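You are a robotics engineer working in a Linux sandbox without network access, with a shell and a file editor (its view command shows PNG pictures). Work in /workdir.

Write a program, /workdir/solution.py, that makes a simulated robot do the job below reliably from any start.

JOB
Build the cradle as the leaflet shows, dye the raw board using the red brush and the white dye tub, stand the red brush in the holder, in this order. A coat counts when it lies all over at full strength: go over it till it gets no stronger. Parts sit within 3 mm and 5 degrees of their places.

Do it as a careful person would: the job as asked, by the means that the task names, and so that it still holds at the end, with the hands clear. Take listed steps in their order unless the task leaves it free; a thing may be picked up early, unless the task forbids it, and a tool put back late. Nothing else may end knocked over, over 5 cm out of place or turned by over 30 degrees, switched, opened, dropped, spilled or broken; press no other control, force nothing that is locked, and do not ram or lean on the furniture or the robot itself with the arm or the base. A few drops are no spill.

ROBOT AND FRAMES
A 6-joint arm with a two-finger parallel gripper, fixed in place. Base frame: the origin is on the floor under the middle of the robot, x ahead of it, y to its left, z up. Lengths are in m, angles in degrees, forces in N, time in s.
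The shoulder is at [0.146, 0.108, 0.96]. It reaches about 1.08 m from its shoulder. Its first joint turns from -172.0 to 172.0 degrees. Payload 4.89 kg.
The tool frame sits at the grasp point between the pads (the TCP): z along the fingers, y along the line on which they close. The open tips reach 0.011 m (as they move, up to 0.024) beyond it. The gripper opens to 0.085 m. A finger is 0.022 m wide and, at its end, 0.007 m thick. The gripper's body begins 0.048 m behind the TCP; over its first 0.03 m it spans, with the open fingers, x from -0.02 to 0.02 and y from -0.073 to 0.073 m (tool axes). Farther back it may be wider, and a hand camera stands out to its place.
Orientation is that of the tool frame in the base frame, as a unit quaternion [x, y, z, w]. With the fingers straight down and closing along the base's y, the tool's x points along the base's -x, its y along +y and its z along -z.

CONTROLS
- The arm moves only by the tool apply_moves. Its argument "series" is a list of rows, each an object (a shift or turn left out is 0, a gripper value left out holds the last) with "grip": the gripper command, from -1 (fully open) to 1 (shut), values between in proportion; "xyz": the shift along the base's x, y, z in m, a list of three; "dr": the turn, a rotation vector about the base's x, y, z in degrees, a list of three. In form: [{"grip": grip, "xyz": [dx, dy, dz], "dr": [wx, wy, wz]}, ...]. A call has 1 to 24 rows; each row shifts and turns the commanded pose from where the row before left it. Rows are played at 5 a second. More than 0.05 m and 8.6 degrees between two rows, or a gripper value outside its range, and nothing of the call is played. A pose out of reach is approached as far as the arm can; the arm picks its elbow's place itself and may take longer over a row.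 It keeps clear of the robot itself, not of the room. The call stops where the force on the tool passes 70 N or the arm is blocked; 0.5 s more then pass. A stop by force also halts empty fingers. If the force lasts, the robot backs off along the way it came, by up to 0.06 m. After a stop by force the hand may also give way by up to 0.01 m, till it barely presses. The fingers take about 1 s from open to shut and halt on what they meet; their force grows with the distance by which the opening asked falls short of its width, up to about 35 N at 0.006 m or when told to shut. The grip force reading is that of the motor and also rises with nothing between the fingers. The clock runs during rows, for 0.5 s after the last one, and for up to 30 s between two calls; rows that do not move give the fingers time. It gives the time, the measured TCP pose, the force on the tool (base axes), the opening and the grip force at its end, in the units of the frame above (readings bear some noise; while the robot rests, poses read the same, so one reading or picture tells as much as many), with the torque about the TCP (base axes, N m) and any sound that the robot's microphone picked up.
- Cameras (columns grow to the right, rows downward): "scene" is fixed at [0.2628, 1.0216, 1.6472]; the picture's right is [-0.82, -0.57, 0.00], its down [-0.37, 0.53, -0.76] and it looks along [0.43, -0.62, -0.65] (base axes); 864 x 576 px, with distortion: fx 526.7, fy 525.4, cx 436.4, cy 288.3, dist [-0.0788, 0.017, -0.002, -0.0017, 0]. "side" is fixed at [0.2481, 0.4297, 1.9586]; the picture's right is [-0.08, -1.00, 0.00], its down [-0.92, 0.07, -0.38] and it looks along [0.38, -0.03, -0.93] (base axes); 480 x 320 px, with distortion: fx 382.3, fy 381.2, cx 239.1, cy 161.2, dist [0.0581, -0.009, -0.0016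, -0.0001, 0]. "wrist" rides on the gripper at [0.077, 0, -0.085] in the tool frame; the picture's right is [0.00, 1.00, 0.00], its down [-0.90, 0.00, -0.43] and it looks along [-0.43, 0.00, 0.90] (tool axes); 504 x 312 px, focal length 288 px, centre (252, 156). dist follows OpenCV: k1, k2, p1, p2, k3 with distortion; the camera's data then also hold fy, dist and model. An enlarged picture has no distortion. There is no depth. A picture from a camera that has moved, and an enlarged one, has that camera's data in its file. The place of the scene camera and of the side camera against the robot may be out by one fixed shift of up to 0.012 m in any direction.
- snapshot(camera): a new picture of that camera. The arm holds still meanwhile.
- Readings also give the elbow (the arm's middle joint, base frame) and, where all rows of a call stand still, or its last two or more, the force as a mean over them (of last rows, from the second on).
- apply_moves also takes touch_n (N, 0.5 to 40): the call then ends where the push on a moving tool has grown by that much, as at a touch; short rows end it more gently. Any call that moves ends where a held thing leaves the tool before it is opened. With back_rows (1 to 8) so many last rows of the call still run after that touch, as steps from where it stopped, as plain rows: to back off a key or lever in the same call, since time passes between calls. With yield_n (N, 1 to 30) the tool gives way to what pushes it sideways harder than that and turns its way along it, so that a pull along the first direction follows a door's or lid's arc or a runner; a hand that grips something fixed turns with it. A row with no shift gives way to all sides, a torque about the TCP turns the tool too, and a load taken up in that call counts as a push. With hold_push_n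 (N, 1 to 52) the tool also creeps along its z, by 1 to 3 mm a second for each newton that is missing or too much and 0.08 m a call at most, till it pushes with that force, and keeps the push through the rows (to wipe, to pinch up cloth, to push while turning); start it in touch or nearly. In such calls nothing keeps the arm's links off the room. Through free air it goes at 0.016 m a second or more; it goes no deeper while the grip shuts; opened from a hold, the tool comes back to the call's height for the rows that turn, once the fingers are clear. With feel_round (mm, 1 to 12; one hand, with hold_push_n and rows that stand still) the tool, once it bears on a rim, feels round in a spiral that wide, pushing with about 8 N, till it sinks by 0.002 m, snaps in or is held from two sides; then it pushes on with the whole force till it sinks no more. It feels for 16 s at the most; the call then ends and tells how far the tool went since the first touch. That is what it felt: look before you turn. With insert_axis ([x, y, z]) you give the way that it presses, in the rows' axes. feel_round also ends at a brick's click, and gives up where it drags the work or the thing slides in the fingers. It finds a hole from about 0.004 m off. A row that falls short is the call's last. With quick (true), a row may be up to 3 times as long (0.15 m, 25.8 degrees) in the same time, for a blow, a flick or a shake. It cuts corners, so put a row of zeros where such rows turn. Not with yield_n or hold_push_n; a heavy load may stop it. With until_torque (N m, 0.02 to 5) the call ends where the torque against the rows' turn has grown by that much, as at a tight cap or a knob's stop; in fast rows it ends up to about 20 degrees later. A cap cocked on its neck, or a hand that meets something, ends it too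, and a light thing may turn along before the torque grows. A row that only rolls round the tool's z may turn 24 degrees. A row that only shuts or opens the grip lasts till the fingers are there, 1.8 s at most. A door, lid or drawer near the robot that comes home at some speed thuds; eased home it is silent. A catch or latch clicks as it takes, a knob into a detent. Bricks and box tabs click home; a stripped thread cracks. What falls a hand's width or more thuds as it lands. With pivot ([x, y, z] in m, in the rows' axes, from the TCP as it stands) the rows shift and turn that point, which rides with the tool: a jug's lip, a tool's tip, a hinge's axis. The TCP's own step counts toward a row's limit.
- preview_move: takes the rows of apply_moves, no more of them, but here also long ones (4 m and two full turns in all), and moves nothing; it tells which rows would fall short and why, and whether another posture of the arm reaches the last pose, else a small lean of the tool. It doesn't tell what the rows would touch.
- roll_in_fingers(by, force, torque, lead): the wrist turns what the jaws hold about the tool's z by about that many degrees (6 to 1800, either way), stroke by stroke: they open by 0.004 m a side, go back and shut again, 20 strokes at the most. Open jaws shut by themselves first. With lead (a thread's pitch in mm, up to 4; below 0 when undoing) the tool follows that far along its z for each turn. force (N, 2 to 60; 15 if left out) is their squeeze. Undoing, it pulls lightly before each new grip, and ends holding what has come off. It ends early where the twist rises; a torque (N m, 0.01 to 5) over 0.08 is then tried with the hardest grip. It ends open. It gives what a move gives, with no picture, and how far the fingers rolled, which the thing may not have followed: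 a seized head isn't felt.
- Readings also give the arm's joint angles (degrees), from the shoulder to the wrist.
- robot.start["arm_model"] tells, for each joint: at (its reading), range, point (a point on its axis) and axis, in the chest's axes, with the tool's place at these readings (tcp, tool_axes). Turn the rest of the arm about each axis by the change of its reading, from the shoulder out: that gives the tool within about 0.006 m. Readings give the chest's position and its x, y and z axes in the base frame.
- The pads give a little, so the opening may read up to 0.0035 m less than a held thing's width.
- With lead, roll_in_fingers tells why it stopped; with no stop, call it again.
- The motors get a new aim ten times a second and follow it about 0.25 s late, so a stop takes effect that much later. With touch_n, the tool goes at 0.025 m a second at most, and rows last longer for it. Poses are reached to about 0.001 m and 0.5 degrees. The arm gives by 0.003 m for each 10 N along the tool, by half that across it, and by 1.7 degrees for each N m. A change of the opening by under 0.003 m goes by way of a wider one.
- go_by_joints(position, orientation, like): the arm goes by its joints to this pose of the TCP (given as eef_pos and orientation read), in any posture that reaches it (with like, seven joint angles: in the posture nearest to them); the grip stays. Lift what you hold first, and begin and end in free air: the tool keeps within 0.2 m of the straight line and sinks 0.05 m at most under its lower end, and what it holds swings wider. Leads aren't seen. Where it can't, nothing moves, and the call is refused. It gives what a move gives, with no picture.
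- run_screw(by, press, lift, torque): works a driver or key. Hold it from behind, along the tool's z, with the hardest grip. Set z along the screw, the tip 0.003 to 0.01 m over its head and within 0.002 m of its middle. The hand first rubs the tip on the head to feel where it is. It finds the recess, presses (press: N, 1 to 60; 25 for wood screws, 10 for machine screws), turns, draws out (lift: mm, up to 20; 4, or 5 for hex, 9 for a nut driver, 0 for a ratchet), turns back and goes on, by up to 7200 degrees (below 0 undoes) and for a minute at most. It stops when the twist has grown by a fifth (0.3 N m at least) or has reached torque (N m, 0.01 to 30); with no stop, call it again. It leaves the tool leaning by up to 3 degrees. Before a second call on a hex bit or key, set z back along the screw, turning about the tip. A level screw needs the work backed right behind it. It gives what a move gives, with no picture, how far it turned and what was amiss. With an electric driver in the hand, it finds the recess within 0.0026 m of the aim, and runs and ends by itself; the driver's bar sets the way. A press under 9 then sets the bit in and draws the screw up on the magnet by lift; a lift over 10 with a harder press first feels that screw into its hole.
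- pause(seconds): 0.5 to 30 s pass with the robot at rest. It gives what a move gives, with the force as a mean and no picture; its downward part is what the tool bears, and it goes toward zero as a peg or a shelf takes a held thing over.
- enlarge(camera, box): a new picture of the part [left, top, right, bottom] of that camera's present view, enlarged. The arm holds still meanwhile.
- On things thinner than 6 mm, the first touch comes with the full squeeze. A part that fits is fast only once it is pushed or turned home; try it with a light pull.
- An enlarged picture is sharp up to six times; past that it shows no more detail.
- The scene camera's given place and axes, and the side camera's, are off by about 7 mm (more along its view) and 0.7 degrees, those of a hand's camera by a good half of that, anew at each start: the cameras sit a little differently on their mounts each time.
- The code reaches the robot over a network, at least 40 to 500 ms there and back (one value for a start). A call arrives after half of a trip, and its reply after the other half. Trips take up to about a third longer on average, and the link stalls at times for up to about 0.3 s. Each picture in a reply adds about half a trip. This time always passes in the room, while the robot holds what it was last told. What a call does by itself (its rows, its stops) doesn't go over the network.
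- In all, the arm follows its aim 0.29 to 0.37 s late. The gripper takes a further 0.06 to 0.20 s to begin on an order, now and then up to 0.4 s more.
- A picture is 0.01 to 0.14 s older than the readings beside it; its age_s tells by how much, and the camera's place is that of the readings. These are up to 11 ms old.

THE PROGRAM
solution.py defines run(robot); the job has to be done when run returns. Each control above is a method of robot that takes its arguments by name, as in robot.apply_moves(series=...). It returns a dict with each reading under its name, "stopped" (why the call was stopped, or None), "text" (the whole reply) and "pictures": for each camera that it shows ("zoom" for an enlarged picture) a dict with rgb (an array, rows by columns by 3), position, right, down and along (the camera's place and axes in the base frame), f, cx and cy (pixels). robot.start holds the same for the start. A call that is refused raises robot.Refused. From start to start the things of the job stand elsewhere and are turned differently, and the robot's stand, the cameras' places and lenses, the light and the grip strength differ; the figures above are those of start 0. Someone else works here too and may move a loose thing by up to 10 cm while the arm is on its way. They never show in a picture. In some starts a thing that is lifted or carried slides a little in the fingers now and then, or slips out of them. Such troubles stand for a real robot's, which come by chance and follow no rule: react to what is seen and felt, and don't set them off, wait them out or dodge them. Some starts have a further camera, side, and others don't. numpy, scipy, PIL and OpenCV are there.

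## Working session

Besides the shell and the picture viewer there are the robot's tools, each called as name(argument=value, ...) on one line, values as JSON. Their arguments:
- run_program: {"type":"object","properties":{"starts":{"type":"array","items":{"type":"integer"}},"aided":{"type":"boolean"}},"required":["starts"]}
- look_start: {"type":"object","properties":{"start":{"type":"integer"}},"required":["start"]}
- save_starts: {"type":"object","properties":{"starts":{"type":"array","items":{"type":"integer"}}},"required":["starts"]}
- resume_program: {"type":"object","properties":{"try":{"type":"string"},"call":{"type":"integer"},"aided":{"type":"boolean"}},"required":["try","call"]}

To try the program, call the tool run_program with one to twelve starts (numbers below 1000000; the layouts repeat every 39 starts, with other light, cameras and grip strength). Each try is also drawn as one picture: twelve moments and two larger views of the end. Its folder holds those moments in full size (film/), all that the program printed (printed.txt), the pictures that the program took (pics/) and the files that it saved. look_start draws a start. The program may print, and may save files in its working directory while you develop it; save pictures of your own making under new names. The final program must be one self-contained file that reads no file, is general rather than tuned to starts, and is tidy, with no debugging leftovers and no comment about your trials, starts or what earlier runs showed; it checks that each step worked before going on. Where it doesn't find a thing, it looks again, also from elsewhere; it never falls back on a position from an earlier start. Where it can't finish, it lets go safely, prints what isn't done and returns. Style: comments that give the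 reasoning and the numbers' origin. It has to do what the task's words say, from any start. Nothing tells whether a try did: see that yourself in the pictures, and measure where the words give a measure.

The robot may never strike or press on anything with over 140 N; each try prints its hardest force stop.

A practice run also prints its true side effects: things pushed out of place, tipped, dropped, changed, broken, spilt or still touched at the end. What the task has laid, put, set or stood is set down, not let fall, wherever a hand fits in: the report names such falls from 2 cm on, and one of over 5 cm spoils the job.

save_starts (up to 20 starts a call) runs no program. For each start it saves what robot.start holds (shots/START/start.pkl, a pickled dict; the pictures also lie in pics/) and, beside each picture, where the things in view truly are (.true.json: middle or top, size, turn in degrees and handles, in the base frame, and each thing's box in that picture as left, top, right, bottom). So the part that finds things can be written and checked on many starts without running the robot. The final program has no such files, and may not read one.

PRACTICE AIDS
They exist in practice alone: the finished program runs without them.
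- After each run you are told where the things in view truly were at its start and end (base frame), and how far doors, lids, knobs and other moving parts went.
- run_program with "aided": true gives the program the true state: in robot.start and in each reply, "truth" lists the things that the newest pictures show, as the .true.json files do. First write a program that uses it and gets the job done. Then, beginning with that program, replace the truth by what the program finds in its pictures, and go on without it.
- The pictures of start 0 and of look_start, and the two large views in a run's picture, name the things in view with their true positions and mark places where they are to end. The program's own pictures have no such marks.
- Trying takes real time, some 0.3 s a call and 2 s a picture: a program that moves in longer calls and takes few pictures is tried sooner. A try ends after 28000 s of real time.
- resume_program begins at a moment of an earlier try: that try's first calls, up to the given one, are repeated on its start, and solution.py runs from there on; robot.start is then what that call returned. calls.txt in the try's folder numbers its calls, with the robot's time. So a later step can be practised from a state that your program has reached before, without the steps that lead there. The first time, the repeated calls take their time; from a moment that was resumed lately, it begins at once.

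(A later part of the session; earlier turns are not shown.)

```bash
cd /workdir && cat dev/src/10_geometry.py dev/src/20_shapes.py dev/src/30_arm.py
```

```text
"""Builds the nail cradle, dyes the raw board on it and stands the brush in its holder.

Everything is found in the hand camera's pictures: roughly by its tint, then finely by fitting a model's edges.
The camera's place on the hand is first calibrated on the cradle's base plate, which also gives the frame for
the parts' seats. The program then keeps a pose for each thing and always does the next step that this state
calls for. So a thing that was moved, has slipped or did not go in is looked for again and the step repeated.
"""
import contextlib
import copy
import functools
import itertools

import cv2
import numpy as np
from scipy.spatial.transform import Rotation

MM = 0.001
inv = np.linalg.inv


class Trouble(Exception):
    """A step did not work; the text says which and how."""


class NoWay(Trouble):
    """There is no pose or route for what was asked."""


# ---------------------------------------------------------------- geometry
# A pose is a 4 x 4 matrix. A box is the 4 x 4 matrix that maps the cube [-1, 1]^3 onto it,
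# so that `pose @ boxes` moves boxes.

def pose(position=(0, 0, 0), turn=(0, 0, 0)):
    """Pose from a position and a rotation vector in degrees; rows of them give a stack of poses."""
    result = np.zeros(np.broadcast_shapes(np.shape(position), np.shape(turn))[:-1] + (4, 4))
    result[..., :3, :3] = Rotation.from_rotvec(turn, degrees=True).as_matrix()
    result[..., :3, 3] = position
    result[..., 3, 3] = 1
    return result


def flat(position, yaw):
    return pose(position, np.multiply.outer(yaw, (0, 0, 1)))


def raised(frame, height):
    return pose((0, 0, height)) @ frame


def apply(frame, points):
    moved = np.atleast_2d(points) @ np.swapaxes(frame[..., :3, :3], -1, -2) + frame[..., None, :3, 3]
    return moved if np.ndim(points) > 1 else moved[..., 0, :]


def turn_of(frame):
    return Rotation.from_matrix(frame[:3, :3]).as_rotvec(degrees=True)


def yaw_of(frame):
    return np.degrees(np.arctan2(frame[1, 0], frame[0, 0]))


def wrap(angle):
    return (angle + 180) % 360 - 180


def unit(vectors):
    return vectors / np.maximum(np.linalg.norm(vectors, axis=-1, keepdims=True), 1e-12)


def boxes(*spans):
    """Boxes from spans (x0, x1, y0, y1, z0, z1) in mm."""
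    spans = np.reshape(spans, (-1, 3, 2)) * MM
    result = np.tile(np.eye(4), (len(spans), 1, 1))
    result[:, range(3), range(3)] = abs(spans[:, :, 1] - spans[:, :, 0]) / 2
    result[:, :3, 3] = spans.mean(axis=2)
    return result


def gaps(these, those):
    """For each of these boxes a lower bound of its distance to all of those (separating axes)."""
    apart = those[None, :, :3, 3] - these[:, None, :3, 3]
    extent = abs(these[:, :3, :3]).sum(2)[:, None] + abs(those[:, :3, :3]).sum(2)[None]
    gap = (abs(apart) - extent).max(2)
    i, j = np.nonzero(gap < 0.04)  # farther pairs need no closer test
    a, b = these[i, :3, :3], those[j, :3, :3]
    edges_a, edges_b = a.transpose(0, 2, 1), b.transpose(0, 2, 1)
    crossed = np.cross(edges_a[:, :, None], edges_b[:, None]).reshape(-1, 9, 3)
    axes = unit(np.concatenate([edges_a, edges_b, crossed], axis=1))
    along = abs(axes @ apart[i, j, :, None])[..., 0] - abs(axes @ a).sum(2) - abs(axes @ b).sum(2)
    along[np.linalg.norm(axes, axis=2) < 0.5] = -np.inf  # parallel edges give no axis
    gap[i, j] = np.maximum(gap[i, j], along.max(1))
    return gap.min(1)


def blocked(eye, points, solid):
    """Which points are hidden from the eye by one of the boxes."""
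    to_cube = inv(solid)
    origin = apply(to_cube, eye)
    ray = np.einsum("bij,nj->nbi", to_cube[:, :3, :3], points - eye) + 1e-12
    one, other = (-1 - origin) / ray, (1 - origin) / ray
    enter, leave = np.minimum(one, other).max(2), np.maximum(one, other).min(2)
    return ((enter < np.minimum(leave, 1)) & (leave > 0)).any(1)


def swollen(solid, by):
    """The boxes, larger by that much on every side."""
    result = solid.copy()
    result[:, :3, :3] *= 1 + by / np.linalg.norm(solid[:, :3, :3], axis=1, keepdims=True)
    return result


# ---------------------------------------------------------------- the things
# Sizes were measured in calibrated pictures. A tint gives the ranges of hue (degrees), saturation and
# lightness of a material against the bench's white (see View); shading hardly changes the hue.
PLATE_BROWN = (24, 54), (0.09, 0.24), (-1.5, -0.25)
PLATE_COLOUR = np.array([0.118, 0.110, -0.6])  # the middle of that tint, as `colours` gives it
BEARER_PINK = (41, 53), (0.18, 0.6), (-2.0, 0.4)
BOARD_YELLOW = (55, 72), (0.17, 0.75), (-1.3, 0.4)  # raw or dyed
BAR_OLIVE = (53, 70), (0.21, 0.48), (-1.9, -0.12)
PRINT_BROWN = (35, 70), (0.10, 0.55), (-2.5, -0.5)
RED = (-12, 22), (0.3, 3.0), (-4.0, -0.2)
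FILLET = 0.001  # all edges are rounded by about this radius


def inside(points, solid):
    return (abs(apply(inv(solid), points)) < 1).all(2).any(0)


def edges_of(solid, spacing):
    """Points on the outer edges of a union of boxes, with the normals and the widths of the two faces at each."""
    found = []
    for box, along, a, b in itertools.product(solid, range(3), (-1, 1), (-1, 1)):
        half, first, second = (box[:3, (along + k) % 3] for k in range(3))
        step = spacing if np.linalg.norm(half) > 0.03 else spacing / 2  # short edges are worth more
        count = max(int(2 * np.linalg.norm(half) / step), 1)
        for s in (np.arange(count) + 0.5) * 2 / count - 1:
            found.append([box[:3, 3] + s * half + a * first + b * second, unit(a * first), unit(b * second),
                          2 * np.linalg.norm([second, first, half], axis=1)])
    point, one, other, _ = np.transpose(found, (1, 0, 2))
    seam = inside(point + 1e-4 * (one - other), solid) | inside(point + 1e-4 * (other - one), solid)
    return np.array(found)[~seam]


def circle(radius, height, count):
    angle = np.arange(count) * 2 * np.pi / count
    return np.column_stack([radius * np.cos(angle), radius * np.sin(angle), np.full(count, height)])


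class Shape:
    """A kind of thing: origin in the middle of its foot, x along it, z up; spans in mm."""

    def __init__(self, name, tint, spans, extras=(), tinted=slice(None), spacing=0.005):
        self.name, self.tint = name, tint
        self.enough = 0.5  # the share of its edges that pictures must bear out; a true fit has about 0.8
        self.solid = boxes(*spans)
        self.hull = boxes(*spans, *extras)  # with pins and nails, which are too thin to outline
        self.edges = edges_of(self.solid, spacing)
        reach = abs(self.solid[:, :3, :3]).sum(2) + abs(self.solid[:, :3, 3])
        self.size = reach.max(0) * (2, 2, 1)
        self.middle = pose((0, 0, self.size[2] / 2))
        # The search by colour probes just inside and just outside the edges of what bears the tint.
        probes = edges_of(self.solid[tinted], spacing)
        probes = probes[np.random.default_rng(0).permutation(len(probes))[:60]]
        outward = (probes[:, 1] + probes[:, 2]) * np.minimum(self.solid[0].diagonal()[:3], 0.003)
        self.core, self.shell = probes[:, 0] - outward, probes[:, 0] + 1.3 * outward
        self.core[::4] = (self.core[::4] + self.solid[tinted][:, :3, 3].mean(0)) / 2


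def mirrored(*spans):
    return [(side * x0, side * x1, *rest) for x0, x1, *rest in spans for side in (-1, 1)]


PLATE = Shape("plate", PLATE_BROWN, [(-130, 130, -72, 72, 0, 8)],
              mirrored((56, 64, 38, 46, 8, 23), (56, 64, -46, -38, 8, 23)))
PLATE.hull = PLATE.hull[1:]  # its dowels alone: the planner counts the plate itself to the bench
PLATE.enough = 0.25  # it is found with the camera not yet calibrated, when one view in three may be all that fits
BEARER = Shape("bearer", BEARER_PINK, [(-125, 125, -11.9, 11.9, 0, 15), (-79, 79, -11.9, 11.9, 15, 22.8)]
               + mirrored((110.7, 125, -11.9, 11.9, 15, 22.8)))
NOTCHES = copy.copy(BEARER)  # only they tell which face a bearer lies on
NOTCHES.edges = BEARER.edges[abs(abs(BEARER.edges[:, 0, 0]) - 0.095) < 0.017]
BAR = Shape("nail bar", BAR_OLIVE, [(-68, 68, -14.9, 14.9, 5, 18), (-29, 29, -14.9, 14.9, 0, 5)]
            + mirrored((55, 68, -14.9, 14.9, 0, 5)), [(-38, 38, -7, 7, 18, 36)])
NAILS = MM * np.array([(x, 6 if x % 24 == 0 else -6, z) for x in range(-36, 37, 12) for z in (23, 27, 31)])
BOARD = Shape("board", BOARD_YELLOW, [(-111.8, 111.8, -27.9, 27.9, 0, 15.8)])
HOLDER = Shape("holder", BAR_OLIVE, mirrored((16.5, 30, -21, 21, 0, 61))
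               + [(-16.5, 16.5, 8.5, 21, 0, 61), (-16.5, 16.5, -21, -8.5, 0, 61)])

# The brush lies flat in its own frame: handle, ferrule, bristles. The handle's outline is then widened to its profile.
BRUSH = Shape("red brush", RED,
              [(-16, 82.5, -5, 5, 0.2, 11.8), (-44, -16, -13.5, 13.5, 0.2, 11.8), (-82.5, -44, -13, 13, 1.2, 10.8)],
              [(-16, 0, -12, 12, 0, 12), (0, 82.5, -7.5, 7.5, 0, 12)], tinted=slice(1))
for _points in (BRUSH.edges[:, 0], BRUSH.core, BRUSH.shell):
    _points[:, 1] *= np.interp(_points[:, 0] / MM, (-15.9, -5, 10, 54, 82.5), (12, 12, 5.7, 7.7, 5.2), left=5) / 5
BRUSH.enough = 0.38  # it is rounder than its model
TIP = (-0.0825, 0, 0.006)
ON_TIP = pose(turn=(0, -90, 0)) @ pose(np.negative(TIP))  # the brush upright on its bristles
IN_HOLDER = flat((0, 0, 0.004), 90) @ ON_TIP

# The tub is round: it shows as a disc of dye, 40 mm in radius and 38 mm high, inside a white rim of 44 mm.
TUB = Shape("white dye tub", RED, [(-28, 28, -28, 28, 0, 38)])
TUB.hull = np.concatenate([TUB.solid, flat((0, 0, 0), np.arange(0, 360, 45)) @ boxes((40, 44, -18, 18, 0, 56))])
TUB.edges = np.concatenate([
    np.stack([circle(radius, 0.056, 48), circle(0, 1, 48), circle(side, 0, 48), np.full((48, 3), 0.012)], axis=1)
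    for radius, side in ((0.044, 1), (0.040, -1))])
TUB.core = np.concatenate([circle(0.030, 0.050, 24), circle(0.012, 0.050, 8)])
TUB.shell = circle(0.046, 0.056, 24)
TUB.enough = 0.33  # the rim's outer edge hardly shows against the white bench

# The leaflet is known by its dark view "from above"; its frame lies in the sheet, which leans back on a stand.
LEAFLET = Shape("leaflet", PRINT_BROWN, [(75, 197, 35, 102, -0.2, 0), (-211, 211, 0, 306, -1, -0.5)],
                [(-211, 211, 0, 306, -60, 0)], tinted=slice(1))
PROPPED = pose(turn=(75, 0, 0))


class Thing:
    def __init__(self, shape, frame):
        self.shape, self.frame = shape, frame
        self.unsure = False  # it may no longer be where it was last seen
        self.fell = False  # it slipped out of the fingers and has not been set down since

    @property
    def place(self):
        return self.frame[:3, 3]

    @property
    def centre(self):
        return apply(self.frame, self.shape.middle[:3, 3])

    @property
    def hull(self):
        return self.frame @ self.shape.hull


# ---------------------------------------------------------------- the arm
DOWN = pose(turn=(0, 180, 0))  # fingers down, closing along y, camera on the robot's side
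WIDE_OPEN = 0.085
ROW_SHIFT, ROW_TURN = 0.04, 7.5  # per row, under the limits of 0.05 m and 8.6 degrees


def fingertip(opening):
    """How far the tips reach past the TCP: they swing on links 57 mm long, from 11 to 24 mm."""
    link = 0.05715
    return 0.024 - link + np.sqrt(link ** 2 - (opening / 2 - 0.0055) ** 2)


def hand_boxes(opening):
    """The hand's outline in the tool frame, from the figures given and from pictures of it."""
    half, tip = opening / 2 / MM, fingertip(opening) / MM
    spans = [(-20, 20, -45, 45, -100, -48), (-40, 40, -40, 40, -300, -78),  # palm, body and wrist
             (-57, 99, -15, 15, -135, -82)]  # camera, its strut and the plug opposite
    # Each finger hangs on a slanting link, 16 mm thick, from its heel up to the knuckle.
    heel, knuckle = np.array([half + 25, tip - 51]), np.array([57 + 0.17 * half, -63 - 0.55 * half])
    slant = np.degrees(np.arctan2(knuckle[0] - heel[0], heel[1] - knuckle[1]))
    length = np.linalg.norm(knuckle - heel)
    side = np.concatenate([
        boxes((-11, 11, half, half + 8, tip - 11, tip), (-11, 11, half, half + 14, tip - 42, tip - 11),
              (-19, 19, half, half + 22, -50, tip - 42), (-15, 15, 0, knuckle[0] + 6, -100, knuckle[1])),
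        pose((0, *heel * MM), (slant, 0, 0)) @ boxes((-15, 15, -8, 8, -length - 6, 6))])
    return np.concatenate([boxes(*spans), side, flat((0, 0, 0), 180) @ side])


class Arm:
    """Moves the tool through poses.

    The tool drifts a few millimetres off its commanded pose as it travels, but its reading is true.
    So every move starts from the reading, and fine work goes in short steps that each correct the last.
    """

    def __init__(self, robot):
        self.robot = robot
        self.reading = robot.start
        self.last = self.tool  # where the latest call began
        self.holding = 0  # the width of what is held
        model = robot.start["arm_model"]
        point, axis = np.array(model["point"]), np.array(model["axis"])

        def link(a, b):
            return np.linalg.norm(np.cross(point[b] - point[a], axis[1]))

        self.shoulder = point[0] + robot.start["chest position"]
        self.length = link(1, 3) + link(3, 4)
        self.side_offset = (point[5] - point[0]) @ axis[1]
        self.wrist_offset = (point[5] - point[6]) @ axis[5]
        self.hand_length = (model["tcp"] - point[5]) @ axis[6]
        self.roll_limit = model["range"][6][1]

    @property
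    def tool(self):
        turn = Rotation.from_quat(self.reading["orientation"]).as_rotvec(degrees=True)
        return pose(self.reading["eef_pos"], turn)

    @property
    def opening(self):
        return self.reading["gripper_width"]

    @property
    def force(self):
        """The force on the tool; the mean over a call's still rows has half the noise of one reading."""
        return np.array(self.reading.get("mean force", self.reading["ft_force"]))

    def posture(self, tools):
        """Shoulder heading, forearm end and wrist roll for tool poses, in closed form."""
        centre = tools[:, :3, 3] - self.hand_length * tools[:, :3, 2] - self.shoulder
        distance = np.hypot(centre[:, 0], centre[:, 1])
        heading = (np.arctan2(centre[:, 1], centre[:, 0])
                   - np.arcsin(np.minimum(self.side_offset / distance, 1)))
        left = np.column_stack([-np.sin(heading), np.cos(heading), 0 * heading])
        outward = unit(np.cross(tools[:, :3, 2], left))
        forearm_end = centre - self.wrist_offset * outward - self.side_offset * left
        roll = np.arctan2((outward * tools[:, :3, 1]).sum(1), -(outward * tools[:, :3, 0]).sum(1))
        return np.degrees(heading), forearm_end, np.degrees(roll)

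    def spare_reach(self, tools):
        """How much farther the arm could stretch at each pose; below 0 it does not get there."""
        _, forearm_end, roll = self.posture(np.reshape(tools, (-1, 4, 4)))
        spare = self.length - np.linalg.norm(forearm_end, axis=1)
        return np.where(abs(roll) < self.roll_limit - 4, spare, -1.0)

    def line(self, start, end, step=ROW_SHIFT):
        """Poses on a straight line, a row apart, turning the way that the last joint allows."""
        ends = np.array([start, end])
        heading, _, roll = self.posture(ends)
        # The turn is split into a yaw and a lean, so that what is held level stays level.
        # The yaw is unwrapped by the joint's angle.
        spin = Rotation.from_matrix((ends @ DOWN)[:, :3, :3])
        quat = spin.as_quat()
        yaw = np.degrees(2 * np.arctan2(quat[:, 2], quat[:, 3]))
        yaw = heading - roll + wrap(yaw - heading + roll)
        lean = (Rotation.from_euler("z", -yaw[:, None], degrees=True) * spin).as_rotvec(degrees=True)
        angle = abs(yaw[1] - yaw[0]) + np.linalg.norm(lean[1] - lean[0])
        shift = end[:3, 3] - start[:3, 3]
        rows = int(np.ceil(max(np.linalg.norm(shift) / step, angle / ROW_TURN, 1)))
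        s = np.arange(1, rows + 1)[:, None] / rows
        return list(flat(start[:3, 3] + s * shift, yaw[0] + s[:, 0] * (yaw[1] - yaw[0]))
                    @ pose(turn=lean[0] + s * (lean[1] - lean[0])) @ DOWN)

    def play(self, rows, **options):
        """Plays rows; returns whether they ended at a touch that was asked for."""
        self.last = self.tool
        self.reading = self.robot.apply_moves(series=rows, **options)
        stop = self.reading["stopped"] or ""
        touched = "as much as was asked" in stop
        if stop and not touched:
            self.reading = self.robot.pause(seconds=1)  # lets the fingers close up if they are empty
        if self.opening < self.holding - 0.006:
            self.holding = 0
            raise Trouble("it slipped out of the fingers")
        if stop and not touched:
            raise Trouble(f"the arm was stopped: {stop}")
        return touched

    def follow(self, path, **options):
        """Runs through the poses; returns whether that ended at a touch."""
        while len(path):
            stretch = [self.tool] + self.line(self.tool, path[0], 0.048) + list(path[1:])
            stretch, path = stretch[:23], stretch[23:]
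            rows = [{"xyz": (b[:3, 3] - a[:3, 3]).tolist(), "dr": turn_of(b @ inv(a)).tolist()}
                    for a, b in zip(stretch, stretch[1:])]
            if self.play(rows + [{}, {}], **options):  # the still rows let it come to rest
                return True
            if "out of reach" in self.reading["text"] and np.linalg.norm((stretch[-1] - self.tool)[:3, 3]) > 0.015:
                raise NoWay("the arm fell short of its aim")
        return False

    def straight(self, end, step=ROW_SHIFT, **options):
        return self.follow(self.line(self.tool, end, step), **options)

    def settle(self, target, within=0.0007):
        """Corrects the pose till it is that close to the target; each move jitters by 0.4 mm."""
        for _ in range(4):
            off = target @ inv(self.tool)
            if abs(target - self.tool)[:3, 3].max() < within and np.linalg.norm(turn_of(off)) < 0.25:
                break
            self.straight(target)

    def creep(self, target, step, touch):
        """Goes to the target in corrected steps; returns whether it touched something on the way."""
        return any(self.straight(waypoint, touch_n=touch) for waypoint in self.line(self.tool, target, step))

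    def grip(self, opening):
        """Sets the fingers to that opening; 0 shuts them with the full force."""
        self.holding = 0
        self.play([{"grip": float(np.clip(1 - 2 * opening / WIDE_OPEN, -1, 1))}])
```

```bash
cd /workdir && cat dev/src/70_job.py dev/src/80_run.py dev/src/90_dev.py dev/src/96_flip.py dev/src/96_drop.py
```

```text
# ---------------------------------------------------------------- the job
# The cradle as the leaflet shows it, in the plate's frame (x along it, y toward the robot): the bearers on
# the dowels, the bars in their notches with both rows of four nails toward -x, the board on the nails.
SEATS = ((BEARER, flat((0, -0.042, 0.009), 0)), (BEARER, flat((0, 0.042, 0.009), 0)),
         (BAR, flat((0.095, 0, 0.020), -90)), (BAR, flat((-0.095, 0, 0.020), -90)),
         (BOARD, flat((0, 0, 0.056), 0)))
LANES = (-0.014, 0.014)  # the brush is 26 mm wide and the board 56 mm
STROKE_END = 0.103  # the 10 mm thick tip stays on the board, whose ends are at 112 mm
DIPPED = 0.014  # the tip's height in the tub: the dye stands 38 mm high, so it wets 24 of the bristles' 38 mm
BRUSH_PUSH = 3  # N: enough to lay dye on, too little to drag or tip the board on its nails
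# The coat is read as log(G / B), since red clips in a bright picture, in 8 patches a lane of 9 points each.
# The brush hides the very middle.
PATCHES = MM * np.array([[(x + dx, np.sign(lane) * y, 16) for dx in (-5, 0, 5) for y in (12, 16, 20)]
                         for lane in LANES for x in (-99, -74, -49, -24, 24, 49, 74, 99)])
DYED, NO_STRONGER = 0.10, 0.03  # a full coat adds about 0.3 to the raw wood's reading, which repeats within 0.015
MOST_ROUNDS, MOST_STEPS = 7, 100  # without setbacks it takes 2 rounds and 9 steps
MOST_SETBACKS = 14  # at any one stage of the work


class Job(Handler):
    def __init__(self, robot):
        super().__init__(robot)
        self.coated = False
        self.shades = []  # the board's patches: raw, and then after each round

    def goals(self, shape, seat):
        goal = self.plan.origin @ seat
        return [goal] if shape is BAR else [goal, goal @ HALF_TURN]

    def occupant(self, shape, seat):
        """The part that is in that seat, with some margin against the 3 mm and 5 degrees allowed."""
        for part, goal in itertools.product(self.all_of(shape), self.goals(shape, seat)):
            off = inv(goal) @ part.frame
            if np.linalg.norm(off[:2, 3]) < 0.0024 and abs(off[2, 3]) < 0.003 and np.linalg.norm(turn_of(off)) < 2.5:
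                return part
        return None

    def open_seat(self):
        return next((seat for seat in SEATS if not self.occupant(*seat)), None)

    def brush_stands(self):
        """Whether the brush's tip is on the floor of the holder's slot, with the handle up."""
        brush = inv(self.all_of(HOLDER)[0].frame) @ self.all_of(BRUSH)[0].frame
        return not self.held and brush[2, 0] > 0.97 and (abs(apply(brush, TIP)) < (0.012, 0.008, 0.012)).all()

    def build(self, shape, seat):
        """Fills a seat, after clearing away any part that lies in the way from above."""
        settled = [self.occupant(*other) for other in itertools.takewhile(lambda other: other[1] is not seat, SEATS)]
        settled += [self.occupant(*other) for other in SEATS if other[0] is shape]
        loose = [part for part in self.all_of(*PARTS) if part not in settled]
        goals = self.goals(shape, seat)
        shaft = np.concatenate([raised(goals[0], up) @ shape.hull for up in (0, 0.02, 0.04)])
        in_the_way = [part for part in loose if gaps(part.hull, shaft).min() < 0.003]
        in_the_way.sort(key=lambda part: -highest(part.hull))
        tops = [self.top_of(part) for part in in_the_way[:1] or loose if part.shape is shape or in_the_way]
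        fitting = [part for part in tops if part.shape is shape]
        if fitting:
            return self.bring(fitting, goals)
        grasps = self.plan.ways_to_take(tops[0], tops[0].frame)
        if not grasps:
            return self.make_room(tops[0])
        self.take(tops[0], grasps[0])
        self.set_aside()

    def stand_brush(self):
        holder, brush = self.all_of(HOLDER)[0], self.all_of(BRUSH)[0]
        goals = [holder.frame @ turn @ IN_HOLDER for turn in (np.eye(4), HALF_TURN)]
        if not self.held:
            return self.bring([brush], goals)
        self.deliver(min(goals, key=lambda goal: np.linalg.norm(turn_of(inv(goal) @ brush.frame))))

    def upright_at(self, point):
        """The brush's pose with its tip at that point and its breadth across the board."""
        brush, yaw = self.all_of(BRUSH)[0], yaw_of(self.plan.origin)
        options = [flat(point, yaw + turn) @ ON_TIP for turn in (0, 180)]
        return max(options, key=lambda frame: frame[:3, 1] @ brush.frame[:3, 1])

    def take_brush(self):
        brush, tub, holder = (self.all_of(shape)[0] for shape in (BRUSH, TUB, HOLDER))
        board = self.occupant(*SEATS[-1])
        self.locate(tub, [self.look_at(tub.centre, 0.27, 0)])
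        views = self.look_round(holder.place + (0, 0, 0.08), 0.25)
        frame, borne = self.eye.fit(HOLDER, holder.frame, views, SLIDING, self.others(holder), 6)
        if borne > HOLDER.enough:  # it is screwed down, so these close views can only make its place more exact
            holder.frame = frame
        self.locate(brush, views, LEANING)
        stroke_ends = apply(board.frame, [(x, y, BOARD.size[2]) for x in (-STROKE_END, STROKE_END) for y in LANES])
        points = [*stroke_ends, tub.place + (0, 0, DIPPED)]
        ways = [grasp for grasp in self.plan.ways_to_take(brush, brush.frame, rolled=False) if grasp.width < 0.015]
        grasp = self.plan.best_for(brush, ways, [self.upright_at(point) for point in points])
        if grasp.frame is None:
            raise Trouble("found no grasp of the brush that reaches tub and board")
        self.take(brush, grasp)

    def dip(self):
        """Dips the bristles, and lets them drain over the dye so that they do not drip on the way."""
        arm, tub = self.arm, self.all_of(TUB)[0]

        def tool(height):
            return self.upright_at(tub.place + (0, 0, height)) @ self.grasp

        self.travel(tool(0.08))
        self.locate(tub, [self.measure_hold()])
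        arm.settle(tool(0.08), 0.003)
        touched = arm.creep(tool(DIPPED), 0.035, touch=3)
        arm.play([{}] * 5)
        arm.straight(tool(0.05), 0.01)
        arm.play([{}] * 24)
        arm.straight(tool(0.085), 0.01)
        if touched:
            tub.unsure = True
            raise Trouble("the brush met something in the tub")

    def paint(self, board, lane):
        """Four strokes along one half of the board, beginning and ending in its middle."""
        arm = self.arm

        def tool(x, height):
            return self.upright_at(apply(board.frame, (x, lane, BOARD.size[2] + height))) @ self.grasp

        self.travel(tool(0, 0.02))
        self.measure_hold()
        free = arm.force[2]
        arm.settle(tool(0, 0.004), MM)
        for _ in range(20):
            if arm.force[2] - free > 1.5:
                break
            arm.straight(tool(0, arm.tool[2, 3] - tool(0, 0)[2, 3] - MM))
        else:
            raise Trouble("the brush did not reach the board")
        # Each stroke goes in three parts, so that the drift is made good before the board's end.
        for x in np.array([0.7, 1, 0, -0.7, -1, 0, 0.7, 1, 0, -0.7, -1, 0]) * STROKE_END:
            aim = tool(x, 0)
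            aim[2, 3] = arm.tool[2, 3]
            arm.straight(aim, 0.012, hold_push_n=BRUSH_PUSH, insert_axis=[0, 0, -1])
        arm.straight(raised(arm.tool, 0.02), 0.01)

    def measure_coat(self, board):
        """Reads the board's patches, seen past the brush while that is held low over the plate's front."""
        points = apply(board.frame, PATCHES.reshape(-1, 3))

        def off_centre(tool):
            seen = apply(inv(tool @ self.eye.mount), points)
            return abs(seen[:, :2] / seen[:, 2:] / (0.8, 0.45)).max()  # 1 is near the picture's border

        tools = [self.upright_at(apply(self.plan.origin, (0, y, z))) @ self.grasp
                 for z in (0.092, 0.12) for y in (0.03, 0.045, 0.06, 0.08)]
        self.travel(min(tools, key=lambda tool: max(off_centre(tool), 1)))
        view = self.measure_hold()
        self.confirm(board, [view], 0.2 * SLIDING)
        colour = sample(view.colour, view.project(points))
        colour[blocked(view.camera[:3, 3], points, swollen(self.held.hull, 0.002))] = np.nan
        return np.ma.masked_invalid(colour[:, 1]).reshape(len(PATCHES), -1).mean(1)

    def dye(self):
        """One more round over the whole board; the coat is done when a round has made it no stronger."""
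        if not self.held:
            self.take_brush()
        board = self.occupant(*SEATS[-1])
        if not self.shades:
            self.shades.append(self.measure_coat(board))
        for lane in LANES:
            self.dip()
            self.paint(board, lane)
        self.shades.append(self.measure_coat(board))
        raw, (before, now) = self.shades[0], self.shades[-2:]
        self.coated = bool((now - before).max() < NO_STRONGER and (now - raw).min() > DYED)

    def recover(self, first_try):
        """Gets back to an empty hand in free air after a step went wrong."""
        arm, part = self.arm, self.held
        if part and not arm.holding:  # it fell, shortly before the arm stopped
            part.frame, part.unsure, part.fell, self.held = arm.tool @ inv(self.grasp), True, True, None
            back = arm.last[:3, 3] - arm.tool[:3, 3]
            part.frame = pose(back * min(0.5, 0.07 / (np.linalg.norm(back) + MM))) @ part.frame
        if self.held:
            if lowest(arm.tool @ inv(self.grasp) @ part.shape.hull) < self.plan.bench + 0.08:
                arm.straight(raised(arm.tool, 0.02), touch_n=15)
            return self.stand_brush() if part.shape is BRUSH and first_try else self.set_aside()
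        if arm.opening < 0.075:
            arm.grip(arm.opening + PLAY if arm.opening > 0.005 else 0.02)
        if part and part.shape is BAR:
            # A fingertip may have jammed askew between the 18 mm long nails: a pinch squares the bar and frees it.
            arm.straight(raised(arm.tool, 0.018), touch_n=15)
            for opening in (0, 0.02, 0, 0.02):
                arm.grip(opening)
        rise = np.clip(self.plan.bench + 0.2 - arm.tool[2, 3], 0, 0.08)  # the brush in its holder is 0.17 m high
        arm.straight(raised(arm.tool, rise), touch_n=15)
        arm.grip(WIDE_OPEN)

    def step(self):
        """Does the next thing that the state of the work calls for; returns whether all is done."""
        unsure = [thing for thing in self.things if thing.unsure]
        seat = self.open_seat()
        dyeing = not self.coated and len(self.shades) <= MOST_ROUNDS
        if self.held and self.held.shape is not BRUSH:
            self.set_aside()
        elif self.held and (unsure or seat or not dyeing):
            self.stand_brush()
        elif unsure:
            self.find_again(unsure[0])
        elif not self.held and not self.brush_stands():
            self.stand_brush()
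        elif seat:
            self.coated = False  # a last round follows any work on the cradle, which keeps the order of the steps
            self.build(*seat)
        elif dyeing:
            self.dye()
        elif self.all_of(BRUSH)[0].fell:  # it is to be stood in the holder, not to have dropped in
            self.stand_brush()
        else:
            return self.inspect()
        return False

    def inspect(self):
        """A last look at the board; what lies under it is held in place by dowels and notches."""
        board = self.occupant(*SEATS[-1])
        self.locate(board, [self.look_at(board.centre, 0.28, yaw) for yaw in (0, -60)])
        return not self.open_seat() and not any(thing.unsure for thing in self.things)

    def work(self):
        """Works till the job is done or no headway is made; returns what is left undone."""
        self.survey()
        farthest, setbacks = 0, 0
        for _ in range(MOST_STEPS):
            reached = sum(self.occupant(*seat) is not None for seat in SEATS) + len(self.shades)
            if reached > farthest:
                farthest, setbacks = reached, 0
            try:
                if self.step():
                    break
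            except Trouble as trouble:
                print(f"Setback: {trouble}")
                setbacks += 1
                for attempt in range(3):
                    try:
                        self.recover(attempt == 0)
                        break
                    except Trouble as further:
                        print(f"Setback: {further}")
                if setbacks > MOST_SETBACKS:
                    break
        checks = [(self.open_seat(), "the cradle is not complete"),
                  (not self.coated, "the coat is not known to be at full strength"),
                  (not self.brush_stands(), "the brush is not in the holder")]
        checks += [(thing.unsure, f"the {thing.shape.name} was lost from sight") for thing in self.things]
        return [text for undone, text in checks if undone]

    def withdraw(self):
        """Lets go of whatever is still held, resting on what is under it, and takes the hand up and away."""
        if self.held:
            self.give_up_hold()
        x, z, _ = SWEEPS[0]
        self.go_aloft(x, 0.1, z)


def run(robot):
    job = Job(robot)
    try:
        undone = job.work()
    except Exception as error:  # whatever has happened, the hand still has to let go and get clear
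        undone = [f"stopped early: {error}"]
    try:
        job.withdraw()
    except (Trouble, robot.Refused) as trouble:
        undone.append(f"the hand may not be clear: {trouble}")
    print("Not done: " + "; ".join(undone) if undone else "Done: cradle built, board dyed, brush in its holder.")


Lost=Trouble
import pickle as _pk, time as _time, traceback as _tb
LOG=[]; J=[None]; STOP_AFTER=None
def _truth_of(t,T,off):
    c=apply(t.frame,(0,0,{BEARER:.012,BAR:.018,BOARD:.0083,BRUSH:.006,TUB:.028}.get(t.shape,0)))
    c2=[x for x in T if 'centre' in x and x['name'] in {BEARER:['notched bearer'],BAR:['short nail bar'],BOARD:['raw board'],BRUSH:['red brush'],TUB:['white dye tub']}.get(t.shape,[])]
    if not c2: return ''
    x=min(c2,key=lambda x:np.linalg.norm(c-x['centre'])); yaw=wrap(yaw_of(t.frame)-x['yaw']-(90 if t.shape is BAR else 0))
    if t.shape is not BAR: yaw=wrap(2*yaw)/2
    tilt=np.degrees(np.arccos(np.clip(t.frame[2,0 if t.shape is BRUSH else 2],-1,1)))
    return f"err {((c-x['centre'])*1000).round(1)}"+('' if t.shape in(TUB,BRUSH) else f" yaw {yaw:.1f}")+(f" tilt {tilt:.0f}/{x['tilt']}" if x['tilt'] or tilt>1.5 else '')
def _err(t): return f"{t.shape.name} {_truth_of(t,LOG[-1]['truth'] or [],0)}"
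_look=Eye.look
def _dev_look(self):
    import sys
    r=self.robot.snapshot(camera='wrist'); p=dict(r['pictures']['wrist']); v=View(self,p,self.arm.opening); rgb=p.pop('rgb'); p['png']=cv2.imencode('.png',rgb[:,:,::-1])[1]; j=J[0]
    f=sys._getframe(2)
    while f.f_code.co_name in('look_at','look_round','<listcomp>','wrapped','look'): f=f.f_back
    LOG.append(dict(tag=f.f_code.co_name,cam='wrist',pic=p,reading={k:x for k,x in self.arm.reading.items() if k not in('pictures','text','truth')},truth=r.get('truth'),things=[(t.shape.name,t.frame.copy(),t.unsure) for t in j.things],
        held=None if not j.held else (j.held.shape.name,j.grasp.copy()),correction=self.correction.copy(),white=self.white.copy(),mount=self.given_mount,origin=j.plan.origin))
    v.index=len(LOG)-1
    return v
Eye.look=_dev_look
def _wrap(cls,name,before=None,after=None):
    f=getattr(cls,name)
    def wrapped(self,*a,**k):
        b=before(self,*a,**k) if before else None; r=f(self,*a,**k)
        if after: after(self,r,b,*a,**k)
        return r
    setattr(cls,name,wrapped)
_Q=[0]
_wrap(Eye,'fit',after=lambda s,r,b,*a,**k:_Q.__setitem__(0,r[1]))
_wrap(Scout,'survey',after=lambda s,r,b:print('survey',s.plan.origin[:3,3].round(4),round(yaw_of(s.plan.origin),2),'cam',(s.eye.correction[:3,3]*1000).round(1),turn_of(s.eye.correction).round(2),'front',round(s.plan.front,3),
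   *[f"\n   {t.shape.name} {(apply(inv(s.plan.origin),t.place)*1000).round(1)} {yaw_of(t.frame):.1f} {_truth_of(t,[x for e in LOG[:3] for x in e['truth'] or []],0)}" for t in s.things[1:]]))
_wrap(Eye,'track',after=lambda s,r,b,*a,**k:_Q.__setitem__(0,r[1]))
_wrap(Scout,'sighted',after=lambda s,r,b,t,v,*a:print(f"   sight #{v[-1].index}/{len(v)} q{_Q[0]:.2f}",_err(Thing(t.shape,r)) if r is not None else t.shape.name+' NONE '+_err(t)))
def _limit(s,*a):
    if s.arm.reading['clock']>LIMIT[0]: raise KeyboardInterrupt('dev time limit')
LIMIT=[2200]
_wrap(Job,'step',before=_limit)
_wrap(Scout,'find_again',before=lambda s,t:print('find_again',t.shape.name,t.place.round(3),'#',len(LOG)),after=lambda s,r,b,t:print(f'   found q{_Q[0]:.2f}',t.place.round(3),_err(t)))
_wrap(Handler,'take',before=lambda s,p,g:print(f"take {p.shape.name} t={s.arm.reading['clock']} cost {g.cost:.1f} roll {g.roll} w {g.width:.3f} at {(g.frame[:3,3]*1000).round()} z {(p.frame@g.frame)[:3,2].round(2)}"))
_wrap(Handler,'measure_hold',before=lambda s,**k:s.grasp.copy(),after=lambda s,r,b,**k:print(f"   hold #{r.index} q{_Q[0]:.2f} moved {((b@inv(s.grasp))[:3,3]*1000).round(1)} {turn_of(b@inv(s.grasp)).round(1)}",_err(s.held)))
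_wrap(Handler,'feel_about',before=lambda s,g:(s.arm.tool,s.arm.reading['clock']),after=lambda s,r,b,g:print(f"   felt {r} at {(g[:3,:3].T@(s.arm.tool-b[0])[:3,3]*1000).round(1)} in {s.arm.reading['clock']-b[1]:.0f}s F {s.arm.force}"))
_wrap(Handler,'seat',after=lambda s,r,b,g:print(f"   seat {r} left {(s.arm.tool-g@s.grasp)[2,3]*1000:.1f} F {s.arm.force}"))
_wrap(Handler,'press_home',after=lambda s,r,b,g:print(f"   pressed left {r*1000:.1f} off {((s.arm.tool@inv(s.grasp)-g)[:2,3]*1000).round(1)} F {s.arm.force}"))
_wrap(Job,'measure_coat',after=lambda s,r,b,bd:print(f'   coat #{len(LOG)-1}',((r-(s.shades[0] if s.shades else 0))*100).round().filled(-99).astype(int).tolist()))
_wrap(Job,'paint',before=lambda s,b,l:_F.clear(),after=lambda s,r,b,*a:print('   paint F',_F[-16:]))
_F=[]
_wrap(Arm,'play',after=lambda s,r,b,*a,**k:_F.append(round(float(s.force[2]),1)))
_run=run; _init=Job.__init__
def _dev_init(self,robot): J[0]=self; _init(self,robot)
Job.__init__=_dev_init
def run(robot):
    t=_time.process_time()
    with open('log.txt','w') as f, contextlib.redirect_stdout(f):
        try: _run(robot)
        except BaseException: print(_tb.format_exc().rstrip())
    T=open('log.txt').read(); print(T.split('\n')[-2][:100],'| setbacks',T.count('Setback'))
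    _pk.dump(LOG,open('log.pkl','wb'))
_wrap(Planner,'way_to_slide',after=lambda s,r,b,p:print('slide',r[0].shape.name,'self' if r[0] is p else 'other',(apply(inv(r[0].frame),r[1][:3,3])*1000).round(),r[1][:3,2].round(2),(r[2][:3,3]*1000).round()))
_wrap(Planner,'by_way_of',after=lambda s,r,b,*a:print('   staged',round(r[0].cost,1),None if r[1] is None else (apply(inv(s.origin),r[1][:3,3])*1000).round()))
_wrap(Handler,'attainable',after=lambda s,r,b,g:np.linalg.norm(turn_of(r@inv(g)))>1 and print('   tipped',np.linalg.norm(turn_of(r@inv(g))).round()))
_work=Job.work
def _dev_work(s):
    try: return _work(s)
    except Trouble: raise
    except Exception: print(_tb.format_exc()); raise
Job.work=_dev_work
# test: parts are first laid on a wrong face, to practise turning them
LIMIT[0]=2600
_survey0=Scout.survey
def _flip(self,part,k):
    shape,P=part.shape,self.plan; goal=resting(shape,part.frame@about_length(shape,90*k),P.bench)
    if gaps(goal@shape.hull,P.obstacles(part)[1:]).min()<0.004: return
    W=P.ways_to_take(part,part.frame)
    for spot in itertools.islice(P.spots(part,[pose(turn=(0,90,0)),pose(turn=(0,-90,0))],part.place),200):
        g=P.best_for(part,W,[spot])
        if g.cost<8 and P.best_for(part,P.ways_to_take(part,spot,False),[goal]).cost<7:
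            print('DROP flip',shape.name,k); self.take(part,g); self.deliver(spot); self.bring([part],[goal]); part.unsure=True; return True
def _survey(self):
    _survey0(self); rng=np.random.default_rng(int(self.arm.robot.start['pictures']['wrist']['rgb'].sum())+__SEED__)
    for shape in (BEARER,BAR):
        for _ in range(3):
            try:
                if _flip(self,self.all_of(shape)[rng.integers(2)],int(rng.integers(1,4))): break
            except Trouble as t: print('Setback: (flip)',t); self.recover(True); break
Job.survey=_survey
Job.dye=lambda s:setattr(s,'coated',True)
# test: things are let go of in mid-carry, to practise recovery
LIMIT[0]=1500
MODE=__MODE__
_D=dict(n=0,rng=None,last=-99)
_follow=Arm.follow; _travel=Scout.travel
def _drop_travel(self,end):
    if _D['rng'] is None: _D['rng']=np.random.default_rng(int(self.arm.robot.start['pictures']['wrist']['rgb'].sum())+__SEED__)
    rng=_D['rng']; h=self.held
    if h and _D['n']<MODE['most'] and rng.random()<MODE['brush' if h.shape is BRUSH else 'part'] and self.arm.reading['clock']<MODE.get('until',1100):
        load=(inv(self.grasp)@h.shape.middle)[:3,3]; path=self.plan.route(end,self.moving(),self.plan.obstacles(h),load); arm=self.arm
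        if np.linalg.norm(end[:3,3]-arm.tool[:3,3])>0.06:
            _D['n']+=1; k=int(rng.integers(1,len(path))); 
            if k>6: arm.follow(path[:k-5]); path=path[k-5:k]
            else: path=path[:k]
            st=[arm.tool]+arm.line(arm.tool,path[0],0.048)+list(path[1:])
            rows=[{"xyz":(b[:3,3]-a[:3,3]).tolist(),"dr":turn_of(b@inv(a)).tolist()} for a,b in zip(st,st[1:])]
            rows[-1]['grip']=float(np.clip(1-2*(arm.opening+0.012)/WIDE_OPEN,-1,1)); arm.last=arm.tool
            arm.reading=arm.robot.apply_moves(series=rows+[{},{}]); F=arm.tool@inv(self.grasp)
            print('DROP',h.shape.name,(apply(inv(self.plan.origin),(F@h.shape.middle)[:3,3])*1000).round(),'t',arm.reading['clock'])
            arm.reading=arm.robot.apply_moves(series=[{'grip':1.0}]); arm.reading=arm.robot.pause(seconds=1)
            if arm.opening<arm.holding-0.006:
                arm.holding=0; raise Lost('it slipped out of the fingers')
            print('   caught again',arm.opening)
    return _travel(self,end)
Scout.travel=_drop_travel
if MODE.get('nodye'): Job.dye=lambda s:setattr(s,'coated',True)
if MODE.get('quick'):
    def _quick_paint(self,board,lane):
        self.travel(self.upright_at(apply(board.frame,(0,lane,BOARD.size[2]+0.02)))@self.grasp); self.measure_hold()
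    Job.paint=_quick_paint; DYED=-1; NO_STRONGER=9
    _dye=Job.dye
    def _more(self):
        _dye(self); self.coated=_D['n']>=MODE['most'] or len(self.shades)>3
    Job.dye=_more
```

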